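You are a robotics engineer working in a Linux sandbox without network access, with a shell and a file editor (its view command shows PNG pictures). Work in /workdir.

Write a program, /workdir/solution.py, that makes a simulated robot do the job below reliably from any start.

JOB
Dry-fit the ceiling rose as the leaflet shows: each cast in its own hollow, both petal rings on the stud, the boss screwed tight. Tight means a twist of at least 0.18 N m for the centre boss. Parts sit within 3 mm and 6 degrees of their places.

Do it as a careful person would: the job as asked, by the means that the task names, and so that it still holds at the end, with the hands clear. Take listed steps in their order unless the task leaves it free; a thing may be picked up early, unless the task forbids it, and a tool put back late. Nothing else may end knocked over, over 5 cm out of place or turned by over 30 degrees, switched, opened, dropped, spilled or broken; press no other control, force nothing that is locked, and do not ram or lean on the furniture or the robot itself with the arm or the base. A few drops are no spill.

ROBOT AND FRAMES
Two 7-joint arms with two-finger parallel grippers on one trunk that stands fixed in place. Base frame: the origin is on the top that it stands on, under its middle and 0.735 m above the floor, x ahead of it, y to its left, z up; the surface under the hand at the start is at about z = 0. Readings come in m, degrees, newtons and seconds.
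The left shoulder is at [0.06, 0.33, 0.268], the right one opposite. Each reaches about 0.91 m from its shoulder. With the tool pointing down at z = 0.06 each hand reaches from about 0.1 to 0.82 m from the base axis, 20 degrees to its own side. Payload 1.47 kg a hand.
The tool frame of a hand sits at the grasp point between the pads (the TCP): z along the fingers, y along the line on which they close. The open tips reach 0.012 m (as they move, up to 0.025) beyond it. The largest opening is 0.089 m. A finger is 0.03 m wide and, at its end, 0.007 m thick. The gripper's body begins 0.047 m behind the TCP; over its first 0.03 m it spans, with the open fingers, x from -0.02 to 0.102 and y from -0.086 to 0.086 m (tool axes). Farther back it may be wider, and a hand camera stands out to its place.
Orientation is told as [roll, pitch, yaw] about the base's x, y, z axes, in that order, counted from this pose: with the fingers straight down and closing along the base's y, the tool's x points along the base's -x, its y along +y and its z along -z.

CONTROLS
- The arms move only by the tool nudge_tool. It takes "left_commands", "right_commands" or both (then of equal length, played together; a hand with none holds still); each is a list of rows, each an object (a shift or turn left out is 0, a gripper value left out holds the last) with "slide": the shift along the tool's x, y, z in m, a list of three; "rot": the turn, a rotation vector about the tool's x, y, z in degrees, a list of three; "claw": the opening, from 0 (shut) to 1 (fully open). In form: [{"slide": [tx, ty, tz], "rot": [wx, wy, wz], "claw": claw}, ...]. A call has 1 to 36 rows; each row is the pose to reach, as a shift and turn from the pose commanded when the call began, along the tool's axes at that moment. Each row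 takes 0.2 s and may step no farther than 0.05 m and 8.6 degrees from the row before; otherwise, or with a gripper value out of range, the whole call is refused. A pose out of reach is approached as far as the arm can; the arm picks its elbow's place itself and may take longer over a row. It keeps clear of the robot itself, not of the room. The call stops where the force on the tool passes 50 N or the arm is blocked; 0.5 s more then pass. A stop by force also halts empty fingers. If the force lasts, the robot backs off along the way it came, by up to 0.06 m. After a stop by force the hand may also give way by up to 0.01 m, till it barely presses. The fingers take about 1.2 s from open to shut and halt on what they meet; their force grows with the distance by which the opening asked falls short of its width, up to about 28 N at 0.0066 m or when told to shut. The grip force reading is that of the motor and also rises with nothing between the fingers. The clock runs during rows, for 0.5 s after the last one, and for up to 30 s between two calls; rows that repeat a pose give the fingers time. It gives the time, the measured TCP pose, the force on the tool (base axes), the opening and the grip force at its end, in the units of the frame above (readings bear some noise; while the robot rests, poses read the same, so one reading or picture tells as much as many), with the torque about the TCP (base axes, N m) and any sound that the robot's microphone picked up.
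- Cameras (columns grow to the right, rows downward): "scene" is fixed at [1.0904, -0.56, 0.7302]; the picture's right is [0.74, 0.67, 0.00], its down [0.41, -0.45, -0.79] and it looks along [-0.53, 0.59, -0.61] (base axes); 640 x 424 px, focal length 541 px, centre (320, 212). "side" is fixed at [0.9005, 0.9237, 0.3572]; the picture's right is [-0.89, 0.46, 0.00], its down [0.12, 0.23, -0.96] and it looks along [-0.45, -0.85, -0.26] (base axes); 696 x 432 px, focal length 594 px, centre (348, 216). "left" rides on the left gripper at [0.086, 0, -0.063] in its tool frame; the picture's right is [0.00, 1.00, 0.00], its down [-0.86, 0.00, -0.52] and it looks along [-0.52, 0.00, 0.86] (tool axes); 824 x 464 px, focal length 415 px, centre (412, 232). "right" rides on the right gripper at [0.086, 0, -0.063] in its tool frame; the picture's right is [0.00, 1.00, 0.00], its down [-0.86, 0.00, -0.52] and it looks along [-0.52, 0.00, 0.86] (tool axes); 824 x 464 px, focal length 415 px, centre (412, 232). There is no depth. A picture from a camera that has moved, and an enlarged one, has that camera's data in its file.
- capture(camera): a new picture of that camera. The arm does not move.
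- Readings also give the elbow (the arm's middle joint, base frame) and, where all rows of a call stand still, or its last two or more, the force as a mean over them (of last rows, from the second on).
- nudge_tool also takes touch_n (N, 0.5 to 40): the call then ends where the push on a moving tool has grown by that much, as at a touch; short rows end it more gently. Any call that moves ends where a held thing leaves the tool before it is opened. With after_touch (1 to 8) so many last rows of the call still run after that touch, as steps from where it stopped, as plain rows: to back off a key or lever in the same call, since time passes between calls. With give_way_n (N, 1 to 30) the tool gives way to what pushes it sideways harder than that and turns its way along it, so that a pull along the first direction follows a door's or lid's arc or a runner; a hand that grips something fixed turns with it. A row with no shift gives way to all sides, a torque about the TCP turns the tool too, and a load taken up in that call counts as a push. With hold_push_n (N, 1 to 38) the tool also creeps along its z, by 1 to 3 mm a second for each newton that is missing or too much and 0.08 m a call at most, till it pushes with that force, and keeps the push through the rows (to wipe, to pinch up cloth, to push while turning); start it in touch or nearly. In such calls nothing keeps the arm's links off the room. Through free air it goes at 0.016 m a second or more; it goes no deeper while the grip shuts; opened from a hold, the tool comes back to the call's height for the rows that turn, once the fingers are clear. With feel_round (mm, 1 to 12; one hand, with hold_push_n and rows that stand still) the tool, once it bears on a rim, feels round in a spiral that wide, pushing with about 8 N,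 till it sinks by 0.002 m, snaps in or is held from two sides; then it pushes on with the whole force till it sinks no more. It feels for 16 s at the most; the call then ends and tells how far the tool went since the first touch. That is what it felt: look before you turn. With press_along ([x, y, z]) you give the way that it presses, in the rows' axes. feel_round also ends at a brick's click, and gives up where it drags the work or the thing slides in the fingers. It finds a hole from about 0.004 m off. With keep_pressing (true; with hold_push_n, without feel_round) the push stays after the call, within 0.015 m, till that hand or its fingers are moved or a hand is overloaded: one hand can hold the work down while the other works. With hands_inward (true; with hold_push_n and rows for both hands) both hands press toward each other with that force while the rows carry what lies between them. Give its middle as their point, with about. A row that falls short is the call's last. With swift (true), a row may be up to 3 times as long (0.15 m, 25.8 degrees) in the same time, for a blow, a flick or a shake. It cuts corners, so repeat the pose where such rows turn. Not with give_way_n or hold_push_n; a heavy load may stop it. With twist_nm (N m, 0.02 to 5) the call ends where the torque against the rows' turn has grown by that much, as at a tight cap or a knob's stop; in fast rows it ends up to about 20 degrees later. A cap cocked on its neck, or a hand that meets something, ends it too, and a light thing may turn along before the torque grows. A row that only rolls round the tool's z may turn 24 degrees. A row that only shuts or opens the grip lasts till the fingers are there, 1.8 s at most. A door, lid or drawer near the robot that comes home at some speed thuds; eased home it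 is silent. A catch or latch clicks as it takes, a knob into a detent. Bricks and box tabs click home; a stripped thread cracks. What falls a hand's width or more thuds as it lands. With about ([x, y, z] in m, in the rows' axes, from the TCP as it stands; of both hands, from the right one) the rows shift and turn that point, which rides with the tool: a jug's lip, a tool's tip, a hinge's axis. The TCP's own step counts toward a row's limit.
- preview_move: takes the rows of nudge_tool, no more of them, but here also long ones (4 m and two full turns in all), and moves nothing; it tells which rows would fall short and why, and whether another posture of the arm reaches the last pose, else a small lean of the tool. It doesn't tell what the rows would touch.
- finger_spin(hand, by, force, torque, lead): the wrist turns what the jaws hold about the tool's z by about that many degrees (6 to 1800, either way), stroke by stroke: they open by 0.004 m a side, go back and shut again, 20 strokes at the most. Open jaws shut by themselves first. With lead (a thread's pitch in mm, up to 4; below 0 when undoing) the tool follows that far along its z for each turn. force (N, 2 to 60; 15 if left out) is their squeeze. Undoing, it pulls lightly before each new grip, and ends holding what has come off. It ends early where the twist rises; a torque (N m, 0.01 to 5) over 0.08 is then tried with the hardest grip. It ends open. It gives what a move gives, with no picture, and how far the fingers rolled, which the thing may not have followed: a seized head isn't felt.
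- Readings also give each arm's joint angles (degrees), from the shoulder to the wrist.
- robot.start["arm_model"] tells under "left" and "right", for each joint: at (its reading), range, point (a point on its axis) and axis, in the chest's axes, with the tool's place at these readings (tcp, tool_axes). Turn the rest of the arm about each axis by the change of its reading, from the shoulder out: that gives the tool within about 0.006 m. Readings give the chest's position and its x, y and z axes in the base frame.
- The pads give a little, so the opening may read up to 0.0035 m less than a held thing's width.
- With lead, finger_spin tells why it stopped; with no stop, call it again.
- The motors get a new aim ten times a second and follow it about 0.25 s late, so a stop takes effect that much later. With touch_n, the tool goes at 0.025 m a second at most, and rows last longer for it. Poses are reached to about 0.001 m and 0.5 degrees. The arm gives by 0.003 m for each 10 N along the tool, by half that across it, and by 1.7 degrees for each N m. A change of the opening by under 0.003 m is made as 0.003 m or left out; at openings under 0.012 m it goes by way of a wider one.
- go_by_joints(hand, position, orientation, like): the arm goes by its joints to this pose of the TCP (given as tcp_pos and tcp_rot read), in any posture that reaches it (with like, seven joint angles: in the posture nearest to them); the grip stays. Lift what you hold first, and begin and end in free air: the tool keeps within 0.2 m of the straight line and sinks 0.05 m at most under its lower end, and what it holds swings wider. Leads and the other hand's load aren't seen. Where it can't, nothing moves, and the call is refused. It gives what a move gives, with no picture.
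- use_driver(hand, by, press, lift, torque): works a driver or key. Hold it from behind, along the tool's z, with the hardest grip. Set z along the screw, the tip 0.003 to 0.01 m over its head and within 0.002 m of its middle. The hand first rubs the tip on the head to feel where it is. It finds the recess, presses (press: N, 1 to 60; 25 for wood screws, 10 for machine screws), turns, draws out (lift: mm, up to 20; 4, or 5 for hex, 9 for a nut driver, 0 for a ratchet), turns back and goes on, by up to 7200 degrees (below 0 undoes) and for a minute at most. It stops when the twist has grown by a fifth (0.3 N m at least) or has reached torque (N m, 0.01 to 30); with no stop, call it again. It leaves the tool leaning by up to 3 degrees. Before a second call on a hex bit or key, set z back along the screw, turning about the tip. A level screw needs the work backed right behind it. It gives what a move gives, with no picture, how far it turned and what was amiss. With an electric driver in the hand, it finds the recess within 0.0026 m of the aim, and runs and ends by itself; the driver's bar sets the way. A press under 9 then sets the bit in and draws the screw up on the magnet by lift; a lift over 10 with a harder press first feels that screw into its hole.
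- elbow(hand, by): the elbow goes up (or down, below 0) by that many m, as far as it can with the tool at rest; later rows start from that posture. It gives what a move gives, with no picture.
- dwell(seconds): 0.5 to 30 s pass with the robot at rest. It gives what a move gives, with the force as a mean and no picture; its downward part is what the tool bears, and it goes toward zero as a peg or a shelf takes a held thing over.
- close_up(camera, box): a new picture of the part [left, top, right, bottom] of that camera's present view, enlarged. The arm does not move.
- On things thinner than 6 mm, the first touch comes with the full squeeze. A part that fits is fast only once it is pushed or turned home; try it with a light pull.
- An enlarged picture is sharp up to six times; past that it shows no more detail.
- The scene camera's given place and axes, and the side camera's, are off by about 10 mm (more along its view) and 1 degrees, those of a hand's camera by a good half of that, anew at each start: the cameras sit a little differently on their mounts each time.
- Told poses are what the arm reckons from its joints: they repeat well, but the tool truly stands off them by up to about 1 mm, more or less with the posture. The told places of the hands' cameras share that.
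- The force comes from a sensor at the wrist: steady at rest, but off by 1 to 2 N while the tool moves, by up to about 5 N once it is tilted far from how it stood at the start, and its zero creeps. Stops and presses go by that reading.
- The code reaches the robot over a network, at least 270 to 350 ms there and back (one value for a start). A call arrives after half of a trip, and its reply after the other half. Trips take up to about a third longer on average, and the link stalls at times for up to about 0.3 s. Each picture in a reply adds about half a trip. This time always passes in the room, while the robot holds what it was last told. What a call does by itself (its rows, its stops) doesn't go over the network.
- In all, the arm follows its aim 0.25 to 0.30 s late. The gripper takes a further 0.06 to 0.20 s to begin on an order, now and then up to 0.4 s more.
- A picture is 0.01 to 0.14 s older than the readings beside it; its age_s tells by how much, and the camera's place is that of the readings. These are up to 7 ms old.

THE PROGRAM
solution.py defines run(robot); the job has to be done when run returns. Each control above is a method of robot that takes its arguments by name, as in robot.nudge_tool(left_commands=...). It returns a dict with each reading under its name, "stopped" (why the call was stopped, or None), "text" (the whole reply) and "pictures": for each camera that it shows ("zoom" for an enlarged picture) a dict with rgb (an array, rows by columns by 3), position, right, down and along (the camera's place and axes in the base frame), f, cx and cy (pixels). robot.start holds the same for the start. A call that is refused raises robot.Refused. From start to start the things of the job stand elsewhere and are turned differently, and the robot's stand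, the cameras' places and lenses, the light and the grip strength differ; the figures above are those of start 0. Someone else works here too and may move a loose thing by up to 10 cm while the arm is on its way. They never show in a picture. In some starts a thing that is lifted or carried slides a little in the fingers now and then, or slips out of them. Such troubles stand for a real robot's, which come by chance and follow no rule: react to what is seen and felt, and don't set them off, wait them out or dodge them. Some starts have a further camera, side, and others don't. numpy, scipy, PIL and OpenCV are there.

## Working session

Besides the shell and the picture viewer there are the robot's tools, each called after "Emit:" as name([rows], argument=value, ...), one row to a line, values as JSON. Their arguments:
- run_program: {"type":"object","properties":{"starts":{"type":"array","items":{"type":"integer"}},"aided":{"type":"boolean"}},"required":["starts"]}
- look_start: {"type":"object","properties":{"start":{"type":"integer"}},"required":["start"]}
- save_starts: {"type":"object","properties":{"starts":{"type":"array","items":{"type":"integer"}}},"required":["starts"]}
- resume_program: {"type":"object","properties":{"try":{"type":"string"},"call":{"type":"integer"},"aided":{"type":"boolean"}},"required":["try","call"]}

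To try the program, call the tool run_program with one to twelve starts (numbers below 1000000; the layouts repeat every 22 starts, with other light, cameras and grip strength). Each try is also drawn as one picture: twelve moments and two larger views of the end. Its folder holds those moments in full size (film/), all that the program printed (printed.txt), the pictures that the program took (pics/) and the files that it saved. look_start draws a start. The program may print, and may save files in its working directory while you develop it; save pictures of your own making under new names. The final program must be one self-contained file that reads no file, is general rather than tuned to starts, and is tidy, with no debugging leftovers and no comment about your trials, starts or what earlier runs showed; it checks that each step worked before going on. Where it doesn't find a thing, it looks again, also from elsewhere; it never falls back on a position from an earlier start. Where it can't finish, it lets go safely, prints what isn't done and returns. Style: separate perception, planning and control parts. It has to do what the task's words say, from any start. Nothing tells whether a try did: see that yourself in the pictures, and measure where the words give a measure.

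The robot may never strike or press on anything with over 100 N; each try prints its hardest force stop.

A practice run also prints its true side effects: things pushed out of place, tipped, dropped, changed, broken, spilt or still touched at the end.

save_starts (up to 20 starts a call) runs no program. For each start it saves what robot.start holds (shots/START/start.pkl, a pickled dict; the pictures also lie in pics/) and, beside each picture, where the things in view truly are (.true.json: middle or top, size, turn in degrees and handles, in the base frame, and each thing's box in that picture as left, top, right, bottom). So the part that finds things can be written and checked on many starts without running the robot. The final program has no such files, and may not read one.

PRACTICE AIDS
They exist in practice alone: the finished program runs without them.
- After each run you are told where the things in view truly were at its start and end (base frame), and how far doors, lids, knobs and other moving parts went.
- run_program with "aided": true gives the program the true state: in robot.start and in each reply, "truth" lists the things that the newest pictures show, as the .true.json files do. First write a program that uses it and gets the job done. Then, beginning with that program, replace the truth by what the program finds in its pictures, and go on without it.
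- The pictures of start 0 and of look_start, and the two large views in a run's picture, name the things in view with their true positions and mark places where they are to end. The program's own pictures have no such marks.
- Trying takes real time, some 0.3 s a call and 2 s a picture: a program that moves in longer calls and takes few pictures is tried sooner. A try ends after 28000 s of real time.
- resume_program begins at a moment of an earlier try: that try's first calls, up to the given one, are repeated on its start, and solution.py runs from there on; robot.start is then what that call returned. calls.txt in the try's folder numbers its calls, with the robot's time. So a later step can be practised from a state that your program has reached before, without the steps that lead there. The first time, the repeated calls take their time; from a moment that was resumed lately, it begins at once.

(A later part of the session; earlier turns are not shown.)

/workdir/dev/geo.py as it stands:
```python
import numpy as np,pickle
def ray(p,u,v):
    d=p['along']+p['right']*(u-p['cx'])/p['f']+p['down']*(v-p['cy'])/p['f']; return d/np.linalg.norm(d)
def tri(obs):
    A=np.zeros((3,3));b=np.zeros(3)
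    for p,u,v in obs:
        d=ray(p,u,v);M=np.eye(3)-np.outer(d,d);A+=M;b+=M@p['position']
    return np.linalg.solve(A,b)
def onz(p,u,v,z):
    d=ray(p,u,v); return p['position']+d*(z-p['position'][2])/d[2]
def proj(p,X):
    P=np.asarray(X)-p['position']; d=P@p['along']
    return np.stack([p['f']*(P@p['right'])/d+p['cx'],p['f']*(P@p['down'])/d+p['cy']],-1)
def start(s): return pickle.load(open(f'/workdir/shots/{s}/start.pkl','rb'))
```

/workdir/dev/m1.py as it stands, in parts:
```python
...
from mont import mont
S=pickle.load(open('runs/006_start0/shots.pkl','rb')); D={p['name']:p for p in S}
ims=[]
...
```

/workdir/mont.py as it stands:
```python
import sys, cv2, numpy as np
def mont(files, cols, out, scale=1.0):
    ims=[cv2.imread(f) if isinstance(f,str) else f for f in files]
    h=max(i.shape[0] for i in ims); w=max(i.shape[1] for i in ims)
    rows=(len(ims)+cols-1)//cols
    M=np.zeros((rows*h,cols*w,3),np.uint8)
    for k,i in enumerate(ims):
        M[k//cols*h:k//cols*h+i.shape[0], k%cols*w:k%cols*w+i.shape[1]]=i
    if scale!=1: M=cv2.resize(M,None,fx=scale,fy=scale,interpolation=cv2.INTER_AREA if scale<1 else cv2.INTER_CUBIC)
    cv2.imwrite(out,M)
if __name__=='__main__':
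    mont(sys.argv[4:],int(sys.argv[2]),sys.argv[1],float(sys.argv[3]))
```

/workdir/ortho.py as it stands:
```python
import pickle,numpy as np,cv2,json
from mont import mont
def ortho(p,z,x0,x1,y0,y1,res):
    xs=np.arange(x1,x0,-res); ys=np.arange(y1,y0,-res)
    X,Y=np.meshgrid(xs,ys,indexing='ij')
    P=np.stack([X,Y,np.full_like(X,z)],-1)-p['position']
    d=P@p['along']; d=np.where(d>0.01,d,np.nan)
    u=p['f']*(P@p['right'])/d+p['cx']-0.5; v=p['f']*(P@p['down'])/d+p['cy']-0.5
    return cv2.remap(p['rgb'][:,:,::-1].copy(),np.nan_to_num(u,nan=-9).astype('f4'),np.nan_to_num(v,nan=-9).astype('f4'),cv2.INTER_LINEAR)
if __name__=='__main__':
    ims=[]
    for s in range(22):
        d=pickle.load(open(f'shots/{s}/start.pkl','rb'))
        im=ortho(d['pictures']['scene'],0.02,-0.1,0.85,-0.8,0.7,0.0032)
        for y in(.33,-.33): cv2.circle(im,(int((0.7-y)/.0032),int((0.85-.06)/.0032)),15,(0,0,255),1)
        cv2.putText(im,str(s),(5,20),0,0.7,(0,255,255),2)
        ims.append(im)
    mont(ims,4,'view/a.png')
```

View /workdir/view/a.png

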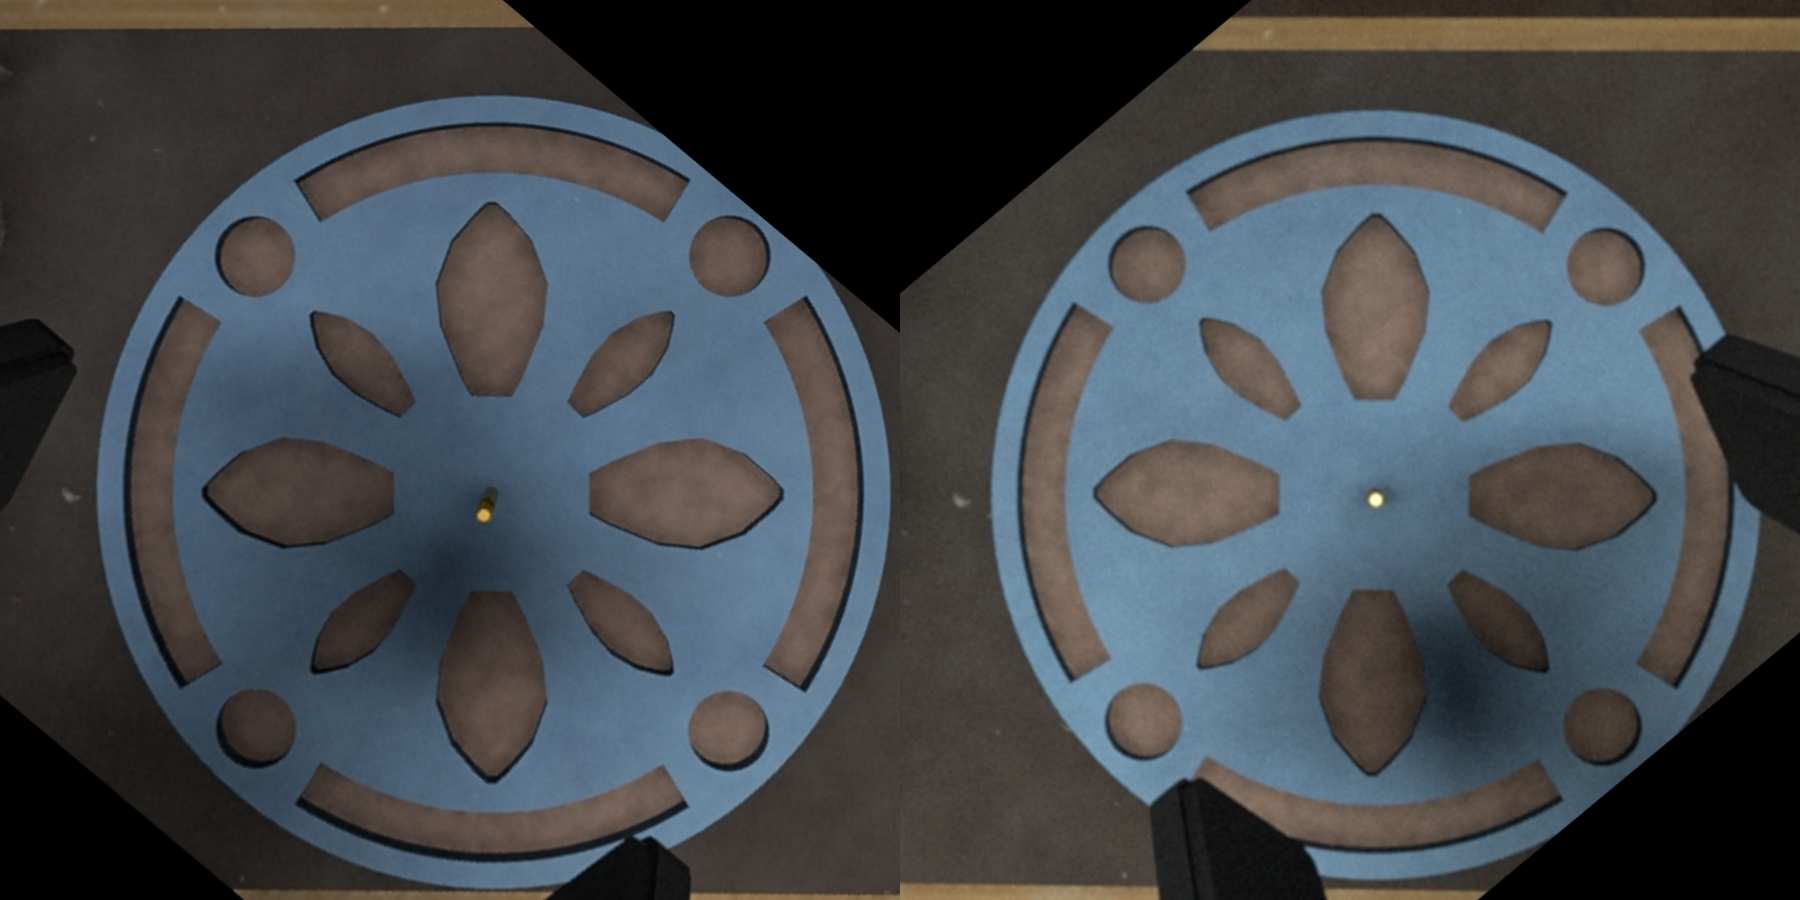

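```bash
cd /workdir; cat > dev/m2.py <<'E'
import sys; sys.path.insert(0,'dev'); sys.path.insert(0,'.')
from geo import *
import cv2
from scipy.optimize import least_squares
from scipy.spatial.transform import Rotation as Rot
from scipy.ndimage import map_coordinates
np.set_printoptions(precision=3,suppress=True,linewidth=160)
S=pickle.load(open('runs/006_start0/shots.pkl','rb')); V=[p for p in S if p['name'].startswith('plate')]
g0=np.array([155,132,16,126,146,32.3, 38,8,53,16,71,20.5,82,22,99,16,114,2, 46,4.5,58,8.5,72,11,79,11,90,8,100,1.5, 0,1.])
def poly(v,n=5):
    v=v.reshape(-1,2); P=np.r_[v*[1,-1],v[::-1]]; Q=np.roll(P,-1,0); t=((np.arange(n)+1)/(n+1))[:,None,None]
    T=(Q-P)/np.linalg.norm(Q-P,axis=1)[:,None]
    return (P+(Q-P)*t).reshape(-1,2), np.tile(np.c_[T[:,1],-T[:,0]],(n,1))
def model(g):
    e=lambda a:np.c_[np.cos(a),np.sin(a)]
    R=lambda a:np.array([[np.cos(a),np.sin(a)],[-np.sin(a),np.cos(a)]])
    P=[];N=[]
    a=np.linspace(-.78,.78,20);P.append(g[0]*e(a));N.append(-e(a))
    a=np.linspace(0,6.28,20)[:-1];P.append((g[2]*e(a)+[g[1],0])@R(np.pi/4));N.append(e(a)@R(np.pi/4))
    h=np.radians(g[5]);a=np.linspace(-h,h,22)[1:-1];P+=[g[3]*e(a),g[4]*e(a)];N+=[-e(a),e(a)]
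    r=np.linspace(g[3],g[4],7)[1:-1]
    for s in(1,-1): P.append(r[:,None]*e(np.array([s*h])));N.append(np.repeat(e(np.array([s*(h+np.pi/2)])),5,0))
    p,n=poly(g[6:18]);P.append(p);N.append(n)
    p,n=poly(g[18:30]);P.append(p@R(np.pi/4));N.append(n@R(np.pi/4))
    P=np.concatenate(P);N=np.concatenate(N)
    P=np.concatenate([P@R(k*np.pi/2) for k in range(4)])/1000;N=np.concatenate([N@R(k*np.pi/2) for k in range(4)])
    return np.c_[P,0*P[:,0]],np.c_[N,0*P[:,0]]
def pr(v,x,P,g):
    C=np.c_[v['right'],v['down'],v['along']]@Rot.from_rotvec(x[3:]).as_matrix()
    X=(P+[.493,.033,.025]-v['position']-x[:3])@C; u=X[:,:2]/X[:,2:]
    u=u*(1+g[30]*(u**2).sum(1,keepdims=True))*g[31]
    return u*v['f']+[v['cx']-.5,v['cy']-.5]
for v in V:
    im=v['rgb'].astype('f4'); v['F']=cv2.GaussianBlur(im[...,2]-0.3*im[...,0],(0,0),0.8)
def meas(v,x,g,rng):
    P,N=model(g);u=pr(v,x,P,g);t=pr(v,x,P+1e-4*np.c_[-N[:,1],N[:,0],N[:,2]],g)-u;t/=np.linalg.norm(t,axis=1)[:,None]
    n=np.c_[t[:,1],-t[:,0]];n*=np.sign(((pr(v,x,P+1e-4*N,g)-u)*n).sum(1))[:,None]
    s=np.arange(-rng,rng+.01,.25);pts=u[:,None]+s[:,None]*n[:,None]
    pf=map_coordinates(v['F'],[pts[...,1],pts[...,0]],order=1,cval=np.nan)
    d=np.nan_to_num(pf[:,4:]-pf[:,:-4]);k=d.argmax(1).clip(2,d.shape[1]-3);i=np.arange(len(k))
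    a,b,c=d[i,k-2],d[i,k],d[i,k+2];o=s[k+2]+0.5*0.5*(a-c)/np.minimum(a-2*b+c,-1e-6)
    ok=(b>8)&(b>=a)&(b>=c)&np.isfinite(pf).all(1)
    return u+o[:,None]*n,n,ok
X=np.zeros((len(V),6));g=g0.copy()
for j,v in enumerate(V):
    for rng in (20,15,10,7,5,3):
        m,n,ok=meas(v,X[j],g,rng);P=model(g)[0]
        X[j]=least_squares(lambda x:((pr(v,x,P,g)-m)*n).sum(1)[ok],X[j],loss='cauchy',f_scale=rng/5).x
for rng in (3,2.5,2):
    M=[meas(v,X[j],g,rng) for j,v in enumerate(V)]
    def f(z):
        g=z[:32];P=model(g)[0]
        return np.concatenate([((pr(v,z[32+6*j:38+6*j],P,g)-M[j][0])*M[j][1]).sum(1)[M[j][2]] for j,v in enumerate(V)]+[[(g[1]-132)*100]])
    r=least_squares(f,np.r_[g,X.ravel()],loss='soft_l1',f_scale=.3,x_scale='jac',max_nfev=12);g=r.x[:32];X=r.x[32:].reshape(-1,6)
    print(np.median(abs(r.fun)),g[:6],g[6:18],g[18:30],g[30:],sep='\n')
# hand-eye
for cam in('left','right'):
    I=[j for j,v in enumerate(V) if v['cam']==cam]
    def f(z,sc=None):
        out=[]
        for j in I:
            v=V[j];C=np.c_[v['right'],v['down'],v['along']]
            Cp=C@Rot.from_rotvec(X[j,3:]).as_matrix();pp=(v['position']+X[j,:3]-[.493,.033,.025])*z[12]
            Rw=Rot.from_rotvec(z[9:12]).as_matrix()
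            out.append(np.r_[(Rw@pp+z[6:9]-v['position']-C@z[:3])*1000,Rot.from_matrix(Rw@Cp@(C@Rot.from_rotvec(z[3:6]).as_matrix()).T).as_rotvec(degrees=True)*5])
        return np.concatenate(out)
    r=least_squares(f,np.r_[np.zeros(6),.493,.033,.025,0,0,0,1]);z=r.x
    print(cam,z[:3]*1000,np.degrees(z[3:6]),z[6:9]*1000,np.degrees(z[9:12]),z[12]);print(r.fun.reshape(-1,6)*[1,1,1,.2,.2,.2])
    pickle.dump(z,open(f'dev/he_{cam}.pkl','wb'))
E
time python3 dev/m2.py
```

```text
0.1316554446309146
[156.403 132.     15.82  126.176 145.862  32.324]
[ 38.484   8.36   53.07   15.355  62.551  19.658  82.654  21.984  99.743  15.793 114.56    2.538]
[ 46.564   4.45   58.84    8.708  69.681  11.054  77.986  11.363  89.981   8.249 100.34    1.537]
[-0.001  1.   ]
0.12440482613507858
[156.397 132.     15.818 126.177 145.865  32.323]
[ 38.487   8.346  40.497   9.351  65.333  20.146  82.508  22.014  99.781  15.792 114.517   2.567]
[ 46.567   4.529  58.846   8.612  67.325  10.717  77.784  11.386  89.968   8.254 100.34    1.541]
[-0.001  1.   ]
0.12180096237250229
[156.394 132.     15.818 126.177 145.863  32.324]
[ 38.489   7.991  49.187  13.559  65.549  20.214  82.608  21.986  99.781  15.791 114.511   2.577]
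[ 46.568   4.53   57.246   8.081  66.208  10.568  77.797  11.377  89.968   8.256 100.341   1.54 ]
[-0.001  1.   ]
left [-1.655  2.645  6.503] [-0.615 -0.161 -0.101] [490.278  39.339  26.599] [-0.053 -0.007  0.028] 0.9920229978783498
[[ 0.106  0.32   0.032 -0.005  0.005  0.013]
 [ 0.113 -0.233 -0.093 -0.001 -0.018 -0.003]
 [-0.148 -0.098 -0.075  0.01  -0.018 -0.016]
 [ 0.08   0.005  0.106 -0.01   0.031 -0.   ]
 [-0.059 -0.01   0.103 -0.009 -0.025  0.001]
 [-0.171 -0.001  0.035  0.002 -0.008  0.008]
 [-0.001  0.036 -0.048  0.01   0.023  0.001]
 [ 0.018  0.074 -0.056  0.005 -0.006 -0.009]
 [ 0.061 -0.093 -0.003 -0.006  0.028  0.01 ]]
right [1.572 3.931 0.564] [ 0.327 -0.445 -0.351] [490.176  39.565  26.327] [-0.035 -0.007 -0.07 ] 0.9767038478323923
[[-0.029  0.004  0.171  0.014 -0.011  0.01 ]
 [-0.044  0.087  0.037 -0.031  0.003 -0.008]
 [-0.083 -0.095  0.005  0.025  0.012 -0.002]
 [ 0.16  -0.019 -0.15  -0.014  0.009 -0.023]
 [ 0.009  0.107  0.025  0.008 -0.014  0.008]
 [-0.013 -0.083 -0.09  -0.008 -0.019  0.005]]
real	0m9.098s
user	0m13.827s
sys	0m0.237s
```

```bash
cd /workdir; cat >> dev/m2.py <<'E'
print('joint')
M=[meas(v,X[j],g,2) for j,v in enumerate(V)]
def f(z,free):
    P=model(g)[0]*z[4]@Rot.from_euler('z',z[3]).as_matrix().T+z[:3];out=[]
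    for j,v in enumerate(V):
        h=z[5:15] if v['cam']=='left' else z[15:25]
        C=np.c_[v['right'],v['down'],v['along']]
        Y=(P-v['position']-C@h[:3])@C@Rot.from_rotvec(h[3:6]).as_matrix();u=Y[:,:2]/Y[:,2:]
        u=u*(1+free[1]*h[7]*(u**2).sum(1,keepdims=True))*(1+free[0]*h[6])*v['f']+[v['cx']-.5,v['cy']-.5]+free[2]*h[8:10]
        out.append(((u-M[j][0])*M[j][1]).sum(1)[M[j][2]])
    return np.concatenate(out)
for free in [(0,0,0),(1,0,0),(1,1,1)]:
    r=least_squares(f,np.r_[.49,.039,.026,0,1,np.zeros(20)],args=(free,),loss='soft_l1',f_scale=.3,x_scale='jac');z=r.x
    print(free,np.median(abs(r.fun)),z[:3]*1000,np.degrees(z[3]),z[4])
    for h in(z[5:15],z[15:25]): print('  ',h[:3]*1000,np.degrees(h[3:6]),h[6:])
    if free==(1,0,0): pickle.dump(z,open('dev/he0.pkl','wb'))
E
python3 dev/m2.py | sed -n '/joint/,$p'; python3 - <<'E'
import pickle
for s in range(0,24,3):
    d=pickle.load(open(f'/workdir/shots/{s}/start.pkl','rb')); print(s,[(c,p['f'],p['rgb'].shape[:2]) for c,p in d['pictures'].items()])
E
```

```text
joint
(0, 0, 0) 0.20921725577715194 [490.177  39.337  26.346] 0.02236426915670721 0.9918571529144304
   [-1.498  2.614  6.691] [-0.61  -0.188 -0.096] [295.567 241.026 399.651 159.023]
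   [ 1.708  4.221 -4.078] [ 0.375 -0.435 -0.465] [0. 0. 0. 0.]
(1, 0, 0) 0.2068180297115452 [490.188  39.34   26.403] 0.02431328007216298 0.9915279102854043
   [-1.505  2.629  6.636] [-0.611 -0.186 -0.098] [   0.    -666.872  552.246  406.635]
   [ 1.679  4.524 -2.247] [ 0.436 -0.431 -0.467] [-0.006  0.     0.     0.   ]
(1, 1, 1) 0.20428372735345462 [490.282  39.401  26.327] 0.038262028159037474 0.9857490968252405
   [-1.524  2.646  6.838] [-0.783 -0.186 -0.11 ] [ 0.006 -0.    -0.047  1.388]
   [ 1.713  4.197 -0.13 ] [ 0.491 -0.426 -0.48 ] [-0.007  0.001  0.114 -0.797]
0 [('scene', 540.7, (424, 640)), ('right', 415.0, (464, 824)), ('left', 415.0, (464, 824)), ('side', 593.5, (432, 696))]
3 [('scene', 526.6, (424, 640)), ('right', 415.0, (464, 824)), ('left', 415.0, (464, 824)), ('side', 593.5, (432, 696))]
6 [('scene', 425.9, (424, 640)), ('right', 415.0, (464, 824)), ('left', 415.0, (464, 824)), ('side', 593.5, (432, 696))]
9 [('scene', 464.7, (424, 640)), ('right', 415.0, (464, 824)), ('left', 415.0, (464, 824)), ('side', 593.5, (432, 696))]
12 [('scene', 497.2, (424, 640)), ('right', 415.0, (464, 824)), ('left', 415.0, (464, 824)), ('side', 549.9, (432, 696))]
15 [('scene', 364.2, (424, 640)), ('right', 415.0, (464, 824)), ('left', 415.0, (464, 824)), ('side', 544.0, (432, 696))]
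18 [('scene', 582.5, (424, 640)), ('right', 415.0, (464, 824)), ('left', 415.0, (464, 824)), ('side', 503.4, (432, 696))]
21 [('scene', 401.7, (424, 640)), ('right', 415.0, (464, 824)), ('left', 415.0, (464, 824)), ('side', 593.5, (432, 696))]
```

```bash
mkdir -p /workdir/src && cd /workdir && cat > src/a_geometry.py <<'E'
"""Dry-fit a ceiling rose in the leaflet's order: broad leaves, slim leaves, flowers and beaded
borders into their hollows, the large and the small petal ring onto the stud, and the boss tight.

The file has five parts: geometry and the things' shapes, perception, planning, control, the job.
Lengths are in metres and angles in degrees; a pose is a 4 x 4 matrix in the base frame.
"""
import itertools
from dataclasses import dataclass, field

import cv2
import numpy as np
from scipy.interpolate import LinearNDInterpolator
from scipy.optimize import least_squares
from scipy.spatial import ConvexHull, cKDTree
from scipy.spatial.transform import Rotation

# ======================================================================================
# Geometry
# ======================================================================================

MM = 0.001
EX, EY, EZ = np.eye(3)
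HANDS = ("left", "right")


def unit(v):
    return v / np.maximum(np.linalg.norm(v, axis=-1, keepdims=True), 1e-12)


def turn(axis, degrees):
    """Rotation matrices about one axis, for one angle or an array of them."""
    x, y, z = axis
    cross = np.array([[0, -z, y], [z, 0, -x], [-y, x, 0]])
    angle = np.radians(np.asarray(degrees, float))[..., None, None]
    return np.eye(3) + np.sin(angle) * cross + (1 - np.cos(angle)) * (cross @ cross)


def make_pose(position=(0, 0, 0), rotation=np.eye(3)):
    position, rotation = np.asarray(position, float), np.asarray(rotation, float)
    pose = np.zeros(np.broadcast_shapes(position.shape[:-1], rotation.shape[:-2]) + (4, 4))
    pose[..., :3, :3], pose[..., :3, 3], pose[..., 3, 3] = rotation, position, 1
    return pose


def flat_pose(x, y, z, yaw):
    return make_pose(np.stack(np.broadcast_arrays(x, y, z), -1), turn(EZ, yaw))


def inverse(pose):
    back = np.swapaxes(pose[..., :3, :3], -1, -2)
    return make_pose(-(back @ pose[..., :3, 3:])[..., 0], back)


def apply(pose, points):
    """Points (n x 3) carried by a pose, or by each of a stack of poses."""
    return points @ np.swapaxes(pose[..., :3, :3], -1, -2) + pose[..., None, :3, 3]


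def shifted(pose, shift):
    moved = np.array(pose)
    moved[..., :3, 3] += shift
    return moved


def twisted(pose, twist, pivot):
    """The pose after a small motion: a shift, and a turn (radians) about the pivot."""
    rotation = Rotation.from_rotvec(twist[3:]).as_matrix()
    return make_pose(pivot + twist[:3] - rotation @ pivot, rotation) @ pose


def rotation_vector(rotation):
    return Rotation.from_matrix(rotation).as_rotvec()


def angle_between(a, b):
    return np.degrees(np.arccos(np.clip(np.sum(unit(a) * unit(b), -1), -1, 1)))


def tilt_of(pose):
    return angle_between(pose[..., :3, 2], EZ)


def yaw_of(pose):
    return np.degrees(np.arctan2(pose[..., 1, 0], pose[..., 0, 0]))


def swing(start, end):
    """The shortest rotation that takes one direction to another."""
    return turn(unit(np.cross(start, end) + 1e-12 * EX), angle_between(start, end))


def arc(radius, degrees):
    angle = np.radians(degrees)
    return radius * np.stack([np.cos(angle), np.sin(angle)], -1)


def circle(radius, count=36):
    return arc(radius, np.arange(count) * 360 / count)


def at_height(outline, z):
    return np.c_[outline, np.broadcast_to(z, len(outline))]


def box_corners(low, high):
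    return np.array(list(itertools.product(*zip(low, high))), float)


def box_distance(points, low, high):
    """Signed distance of points from a box along the axes."""
    outside = np.maximum(np.asarray(low) - points, points - np.asarray(high))
    return np.linalg.norm(np.maximum(outside, 0), axis=-1) + np.minimum(outside.max(-1), 0)

E
cat > dev/m3.py <<'E'
import sys; sys.path.insert(0,'dev'); sys.path.insert(0,'.')
from geo import *
import cv2
from ortho import ortho
from mont import mont
from scipy.spatial.transform import Rotation as Rot
z=pickle.load(open('dev/he0.pkl','rb'))
def fix(p):
    h=z[5:15] if p['cam']=='left' else z[15:25]
    C=np.c_[p['right'],p['down'],p['along']];p=dict(p);p['position']=p['position']+C@h[:3]
    C=C@Rot.from_rotvec(h[3:6]).as_matrix();p['right'],p['down'],p['along']=C.T;return p
D={p['name']:fix(p) for r in('005','006') for p in pickle.load(open(f'runs/{r}_start0/shots.pkl','rb')) if p['cam'] in('left','right')}
if __name__=='__main__':
    ims=[]
    for k,c,zz in [('broad0z',(.49,.265),.023),('slim0z',(.5,.402),.023),('ring10z',(.378,.28),.017),('ring20z',(.378,.365),.017),('flower0z',(.426,-.334),.023),('boss0z',(.68,.415),.023)]:
        im=ortho(D[k],zz,c[0]-.045,c[0]+.045,c[1]-.045,c[1]+.045,0.00015); im=(255*(im/255.)**.7).astype('u1')
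        ims.append(im[:600,:600])
    mont(ims,3,'view/a.png')
E
python3 dev/m3.py
```

```text
(no output)
```

View /workdir/view/a.png

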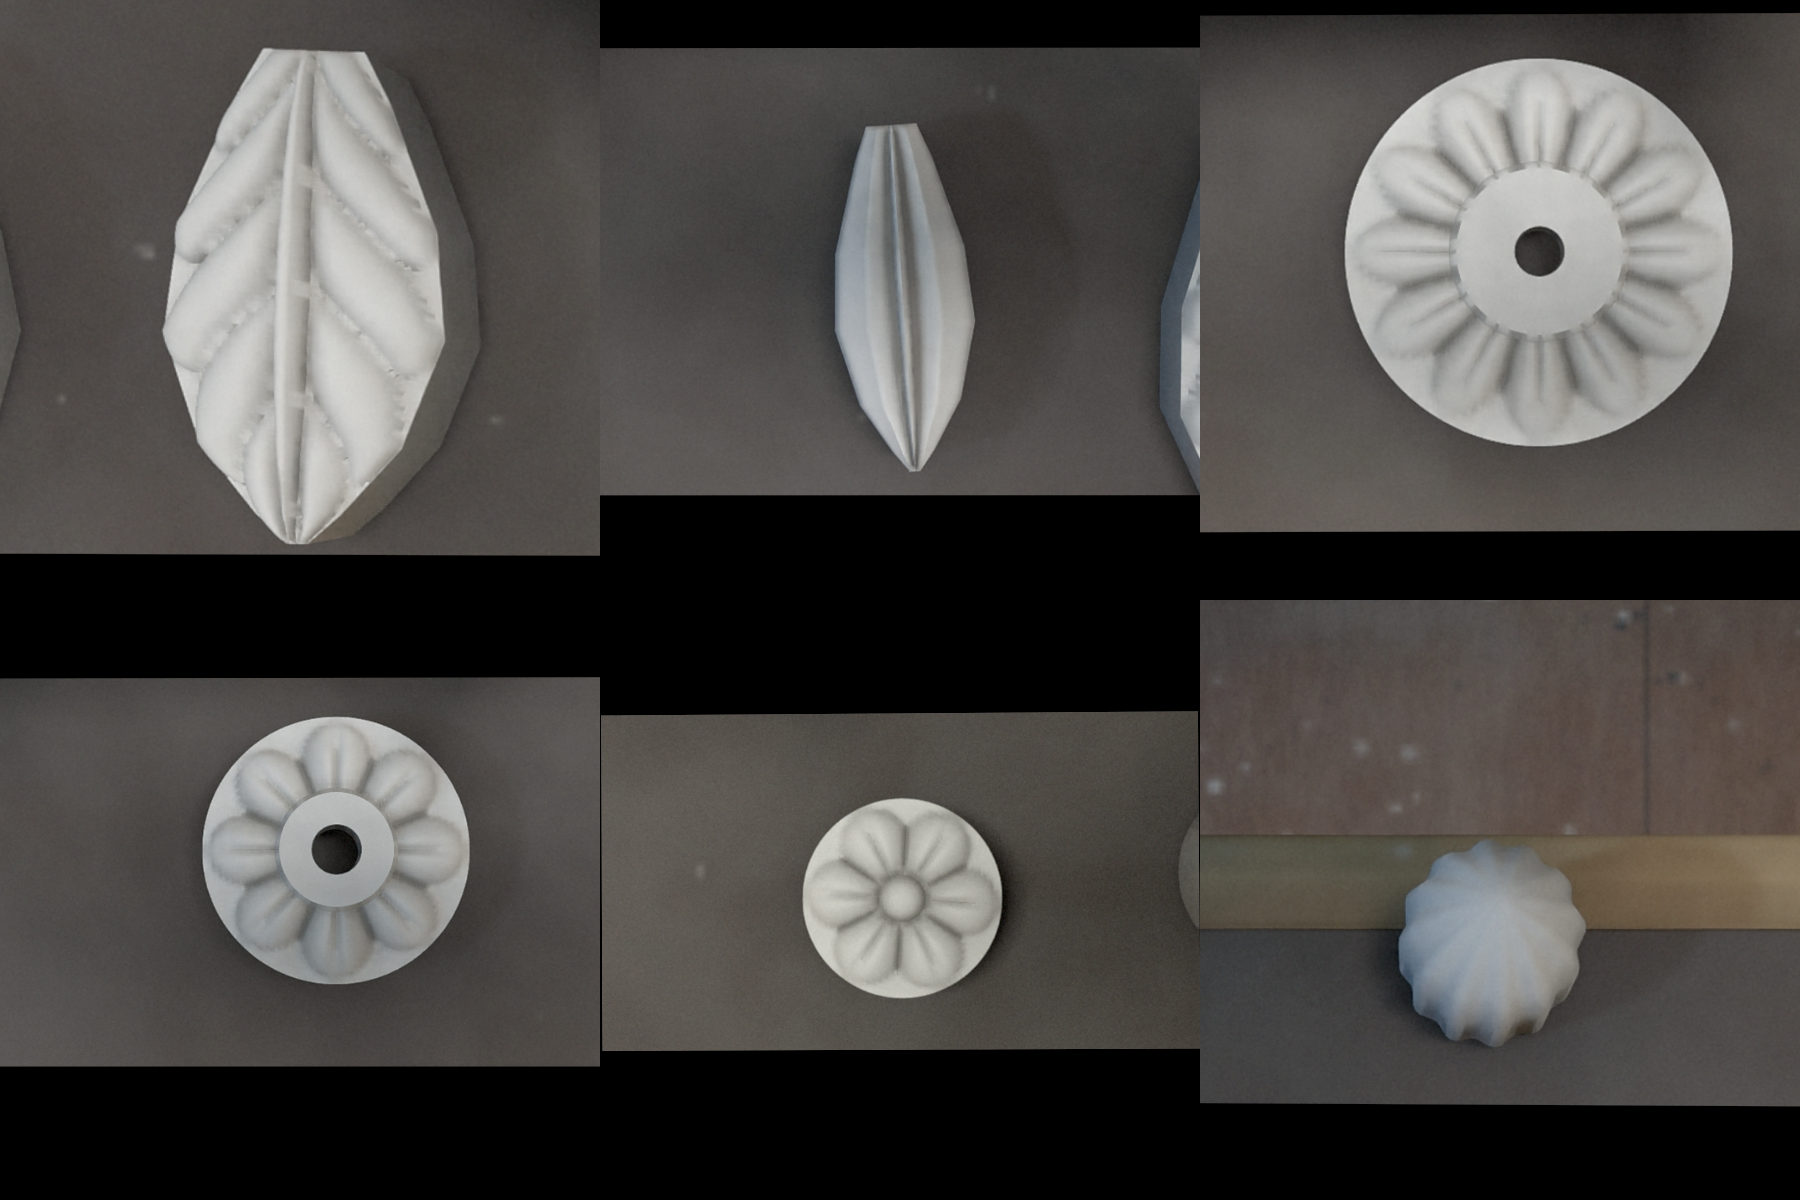

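```bash
cd /workdir && cat > dev/core0.py <<'E'
exec(open('/workdir/src/a_geometry.py').read())
class Loft:
    def __init__(self, levels, spacing=1.6*MM):
        rings=np.array([at_height(o,z) for o,z,_ in levels]); weight=[w for *_,w in levels]
        ahead=np.roll(rings,-1,1)
        walls=unit(np.cross(ahead[1:]-rings[:-1],rings[1:]-ahead[:-1]))
        cap=np.broadcast_to(EZ,walls[:1].shape)
        faces=np.concatenate([-cap,walls,cap])
        rows=[]
        def add(a,b,n1,n2,w):
            for A,B,N1,N2 in zip(a,b,n1,n2):
                n=max(1,int(round(np.linalg.norm(B-A)/spacing)))
                for t in (np.arange(n)+.5)/n: rows.append(np.r_[A+(B-A)*t,unit(B-A),N1,N2,w])
        for k in range(len(rings)):
            add(rings[k],ahead[k],faces[k],faces[k+1],weight[k])
            if k: add(rings[k-1],rings[k],np.roll(faces[k],1,0),faces[k],min(weight[k],weight[k-1]))
        r=np.array(rows); self.P,self.T,self.N1,self.N2,self.w=r[:,:3],r[:,3:6],r[:,6:9],r[:,9:12],r[:,12]
        self.sharp=angle_between(self.N1,self.N2)>50
    def vis(self,eye):
        v=unit(eye-self.P); a=(v*self.N1).sum(1)>0; b=(v*self.N2).sum(1)>0
        return (a!=b)|(a&b&self.sharp)
E
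cat > dev/m4.py <<'E'
import sys; sys.path.insert(0,'dev'); sys.path.insert(0,'.')
from m3 import D,proj,mont,pickle
exec(open('dev/core0.py').read())
from scipy.ndimage import map_coordinates
np.set_printoptions(precision=2,suppress=True,linewidth=160)
def leaf(x,w):
    x=np.array(x)*MM;w=np.array(w)*MM
    return np.r_[np.c_[x,-w],np.c_[x,w][::-1]]
def ring_edges(g):  # R,h,hubR,hubH,holeR
    return [(circle(g[0]*MM,90),0,'b'),(circle(g[0]*MM,90),g[1]*MM,'t'),(circle(g[2]*MM,45),g[3]*MM,'t'),(circle(g[4]*MM,24),g[3]*MM,'t')]
def leaf_edges(g):
    o=leaf([-g[0],g[1],g[2],g[3],g[4],g[0]],g[5:11]);return [(o,0,'b'),(o,g[11]*MM,'n')]
def flower_edges(g): return [(circle(g[0]*MM,60),0,'b'),(circle(g[0]*MM,60),g[1]*MM,'t')]
def border_edges(g):
    a=np.linspace(-g[2],g[2],31);o=np.r_[arc(g[1]*MM,a),arc(g[0]*MM,a[::-1])]-[.135,0];return [(o,0,'b'),(o,g[3]*MM,'n')]
def samples(E,sub):
    P=[];T=[];K=[]
    for o,z,k in E:
        q=np.roll(o,-1,0)
        for t in (np.arange(sub)+.5)/sub: P.append(at_height(o+(q-o)*t,z));T.append(at_height(unit(q-o),0));K+=[k]*len(o)
    return np.concatenate(P),np.concatenate(T),np.array(K)
def fit(names,fn,g,pose,sub):
    g=np.array(g,float);n=len(g);V=[D[k] for k in names]
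    z=np.r_[g,np.array(pose,float),np.zeros(3*len(V))]
    def world(z,j):
        P,T,K=samples(fn(z[:n]),sub);M=flat_pose(*(z[n:n+3]+z[n+4+3*j:n+7+3*j])*MM,z[n+3]);return apply(M,P),T@M[:3,:3].T,K
    for rng in (14,10,6,4,3):
        Ms=[]
        for j,v in enumerate(V):
            P,T,K=world(z,j);u=proj(v,P)-.5;t=unit(proj(v,P+T*1e-4)-.5-u);nn=np.c_[t[:,1],-t[:,0]]
            out=np.cross(T,EZ);e=unit(v['position']-P);front=(out*e).sum(1)
            ok=np.where(K=='b',front>0.15,(K=='t')|(front>-0.3))
            s=np.arange(-rng-1,rng+1.01,.25);im=cv2.GaussianBlur(v['rgb'].astype('f4'),(0,0),1)
            pf=0
            for o in(-2,0,2):
                pts=(u[:,None]+s[:,None]*nn[:,None]+o*t[:,None]).astype('f4');pf=pf+cv2.remap(im,pts[...,0],pts[...,1],cv2.INTER_LINEAR)/3
            d=np.linalg.norm(pf[:,8:]-pf[:,:-8],axis=2);k=d.argmax(1)
            ok&=(d.max(1)>4)&(k>0)&(k<d.shape[1]-1)&(u>10).all(1)&(u<[814,454]).all(1)
            Ms.append((u+s[k+4][:,None]*nn,nn,ok))
        f=lambda z:np.concatenate([((proj(v,world(z,j)[0])-.5-Ms[j][0])*Ms[j][1]).sum(1)[Ms[j][2]] for j,v in enumerate(V)]+[z[n+4:]*8,(z[:n]-g)*.3])
        r=least_squares(f,z,loss='cauchy',f_scale=rng/5);z=r.x
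    print(names[0],'g',z[:n],'pose',z[n:n+4],'off',z[n+4:],np.median(abs(r.fun)))
    for j,v in enumerate(V):
        im=(255*(v['rgb'][:,:,::-1]/255.)**.6).astype('u1').copy()
        for p,ok in zip(proj(v,world(z,j)[0]),Ms[j][2]):
            if ok: cv2.circle(im,tuple(int(a) for a in p),1,(0,0,255),-1)
        ims.append(im)
ims=[]
N=lambda k:[k+'%dz'%i for i in range(3)]
fit(N('broad'),leaf_edges,[37,-26,-10,6,23,7.5,12.8,19.3,21,15.3,1.5,14],[490,265,9,178],8)
fit(N('slim'),leaf_edges,[26,-18,-7,4,16,3.8,6.4,9.7,10.5,7.6,.75,14],[500,402,9,184],8)
fit(N('ring1'),ring_edges,[29,7,12.2,13,3.6],[385.2,274.2,9,0],1)
fit(N('ring2'),ring_edges,[20,7,8.4,13,3.6],[385.5,359.6,9,0],1)
fit(N('flower'),flower_edges,[15,14],[426,-334,9,0],1)
fit(N('border'),border_edges,[126,144,32,14],[538,-235,9,179],3)
mont(ims,3,'view/a.png',.7)
E
python3 dev/m4.py
```

```text
broad0z g [ 36.98 -29.79 -10.39   5.81  22.35   7.48  11.42  19.28  21.02  15.04   2.34  14.36] pose [490.39 264.19   9.19 177.84] off [-0.01 -0.27 -0.01 -0.02  0.   -0.02  0.18  0.37  0.03] 0.22857196527067913
slim0z g [ 26.05 -20.54  -7.38   4.21  16.     3.77   5.87   9.66  10.54   7.47   1.09  14.38] pose [500.36 401.44   9.47 184.03] off [-0.02  0.15 -1.18  0.   -0.01  0.03  0.37 -0.33 -0.02] 0.23473977357518672
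ring10z g [29.1   7.89 12.19 12.84  3.64] pose [385.19 274.43  10.25  -8.35] off [-0.   -0.14  0.01 -0.02  0.04 -0.12  0.25  0.    0.03] 0.10821692578027342
ring20z g [20.04  7.95  8.36 12.91  3.66] pose [385.45 359.33   9.97   4.88] off [ 0.01  0.36  0.    0.02 -0.02  0.17 -0.13  0.01 -0.16] 0.030874944707675767
flower0z g [15.05 13.85] pose [ 426.37 -334.29   10.59  -49.41] off [-0.01  0.03  0.03 -0.01 -0.01  0.    0.02 -0.02 -0.16] 0.117935968187318
border0z g [123.95 141.93  31.91  13.51] pose [ 535.2  -235.5     9.87  179.08] off [ 0.6   0.01  0.   -0.05  0.14 -0.02  0.03 -0.06  0.02] 0.048749395902749446
```

View /workdir/view/a.png

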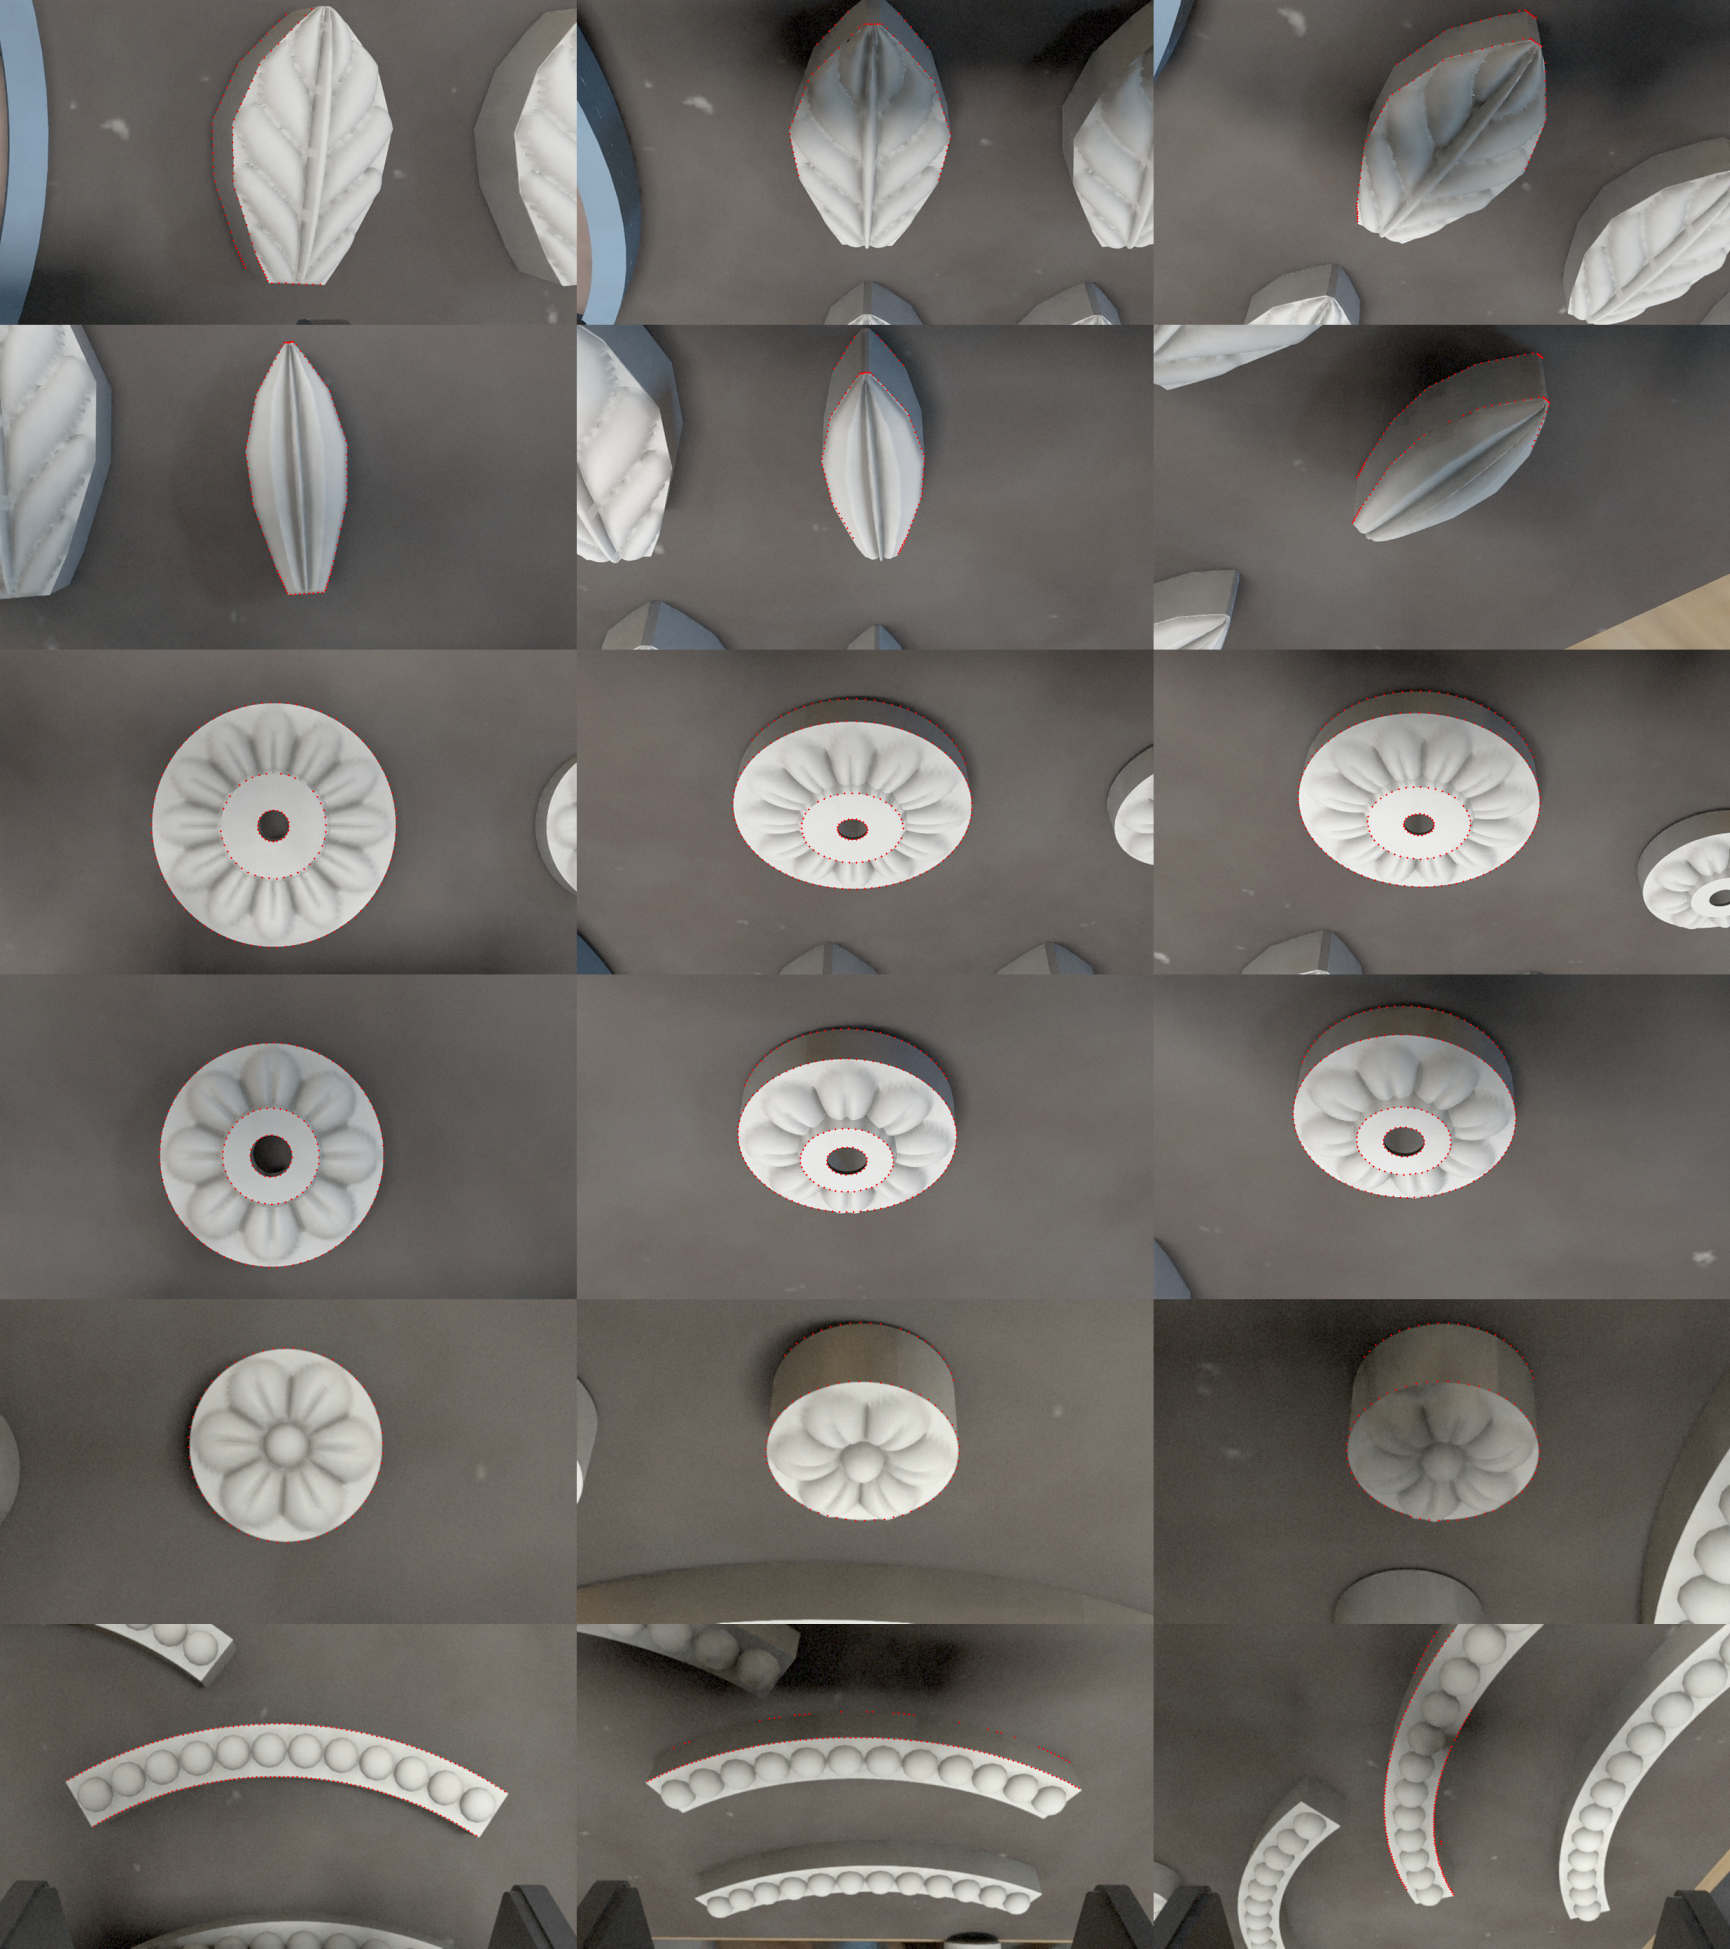

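```bash
cd /workdir && cat > dev/m5.py <<'E'
import sys; sys.path.insert(0,'dev'); sys.path.insert(0,'.')
from m3 import *
np.set_printoptions(precision=2,suppress=True,linewidth=160)
ims=[]
im=ortho(D['border0z'],.0238,.52,.58,-.325,-.145,0.00012);ims.append((255*(im/255.)**.7).astype('u1'))
def vert(p,c,half,z0,z1,res):
    n=p['position']-np.r_[c,0];n[2]=0;n/=np.linalg.norm(n);t=np.cross([0,0,1],n)
    a,z=np.meshgrid(np.arange(-half,half,res),np.arange(z1,z0,-res))
    uv=(proj(p,np.r_[c,0]+a[...,None]*t+z[...,None]*[0,0,1])-.5).astype('f4')
    return (255*(cv2.remap(p['rgb'][:,:,::-1].copy(),uv[...,0],uv[...,1],cv2.INTER_LINEAR)/255.)**.6).astype('u1')
import json
def load(run,n):
    p=json.load(open(f'runs/{run}/pics/{n:03d}_zoom.json'));p={k:np.array(v) for k,v in p.items()};p['rgb']=cv2.imread(f'runs/{run}/pics/{n:03d}_zoom.png')[:,:,::-1];return p
zb=load('003_start0',7)
c=onz(zb,283,345,.0095+.008)[:2];print(c)
row=[vert(D['studz'],[.4902,.0393],.02,.02,.08,.0001),vert(zb,c,.025,0,.06,.0001),vert(zb,onz(zb,459,290,.0095)[:2],.03,0,.06,.0001)]
ims.append(np.concatenate([r[:600] for r in row],1))
mont(ims,1,'view/a.png')
# hollow depth: corner of broad hollow in studz
p=D['studz']
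for (u,v),(u2,v2) in [(((1148-783)/.95,(1062-882)/.95),((1131-783)/.95,(1052-882)/.95)),(((988-783)/.95,(973-882)/.95),((984-783)/.95,(941-882)/.95))]:
    X=onz(p,u,v,.0264);zs=np.arange(.015,.0264,.0001);e=[np.linalg.norm(proj(p,[X[0],X[1],z])-[u2,v2]) for z in zs];print(X*1000,26.4-zs[np.argmin(e)]*1000,min(e))
E
python3 dev/m5.py
```

```text
[0.67 0.41]
[481.94  78.28  26.4 ] 1.8000000000000576 18.162567792825573
[519.43  75.65  26.4 ] 5.200000000000038 7.656401864754933
```

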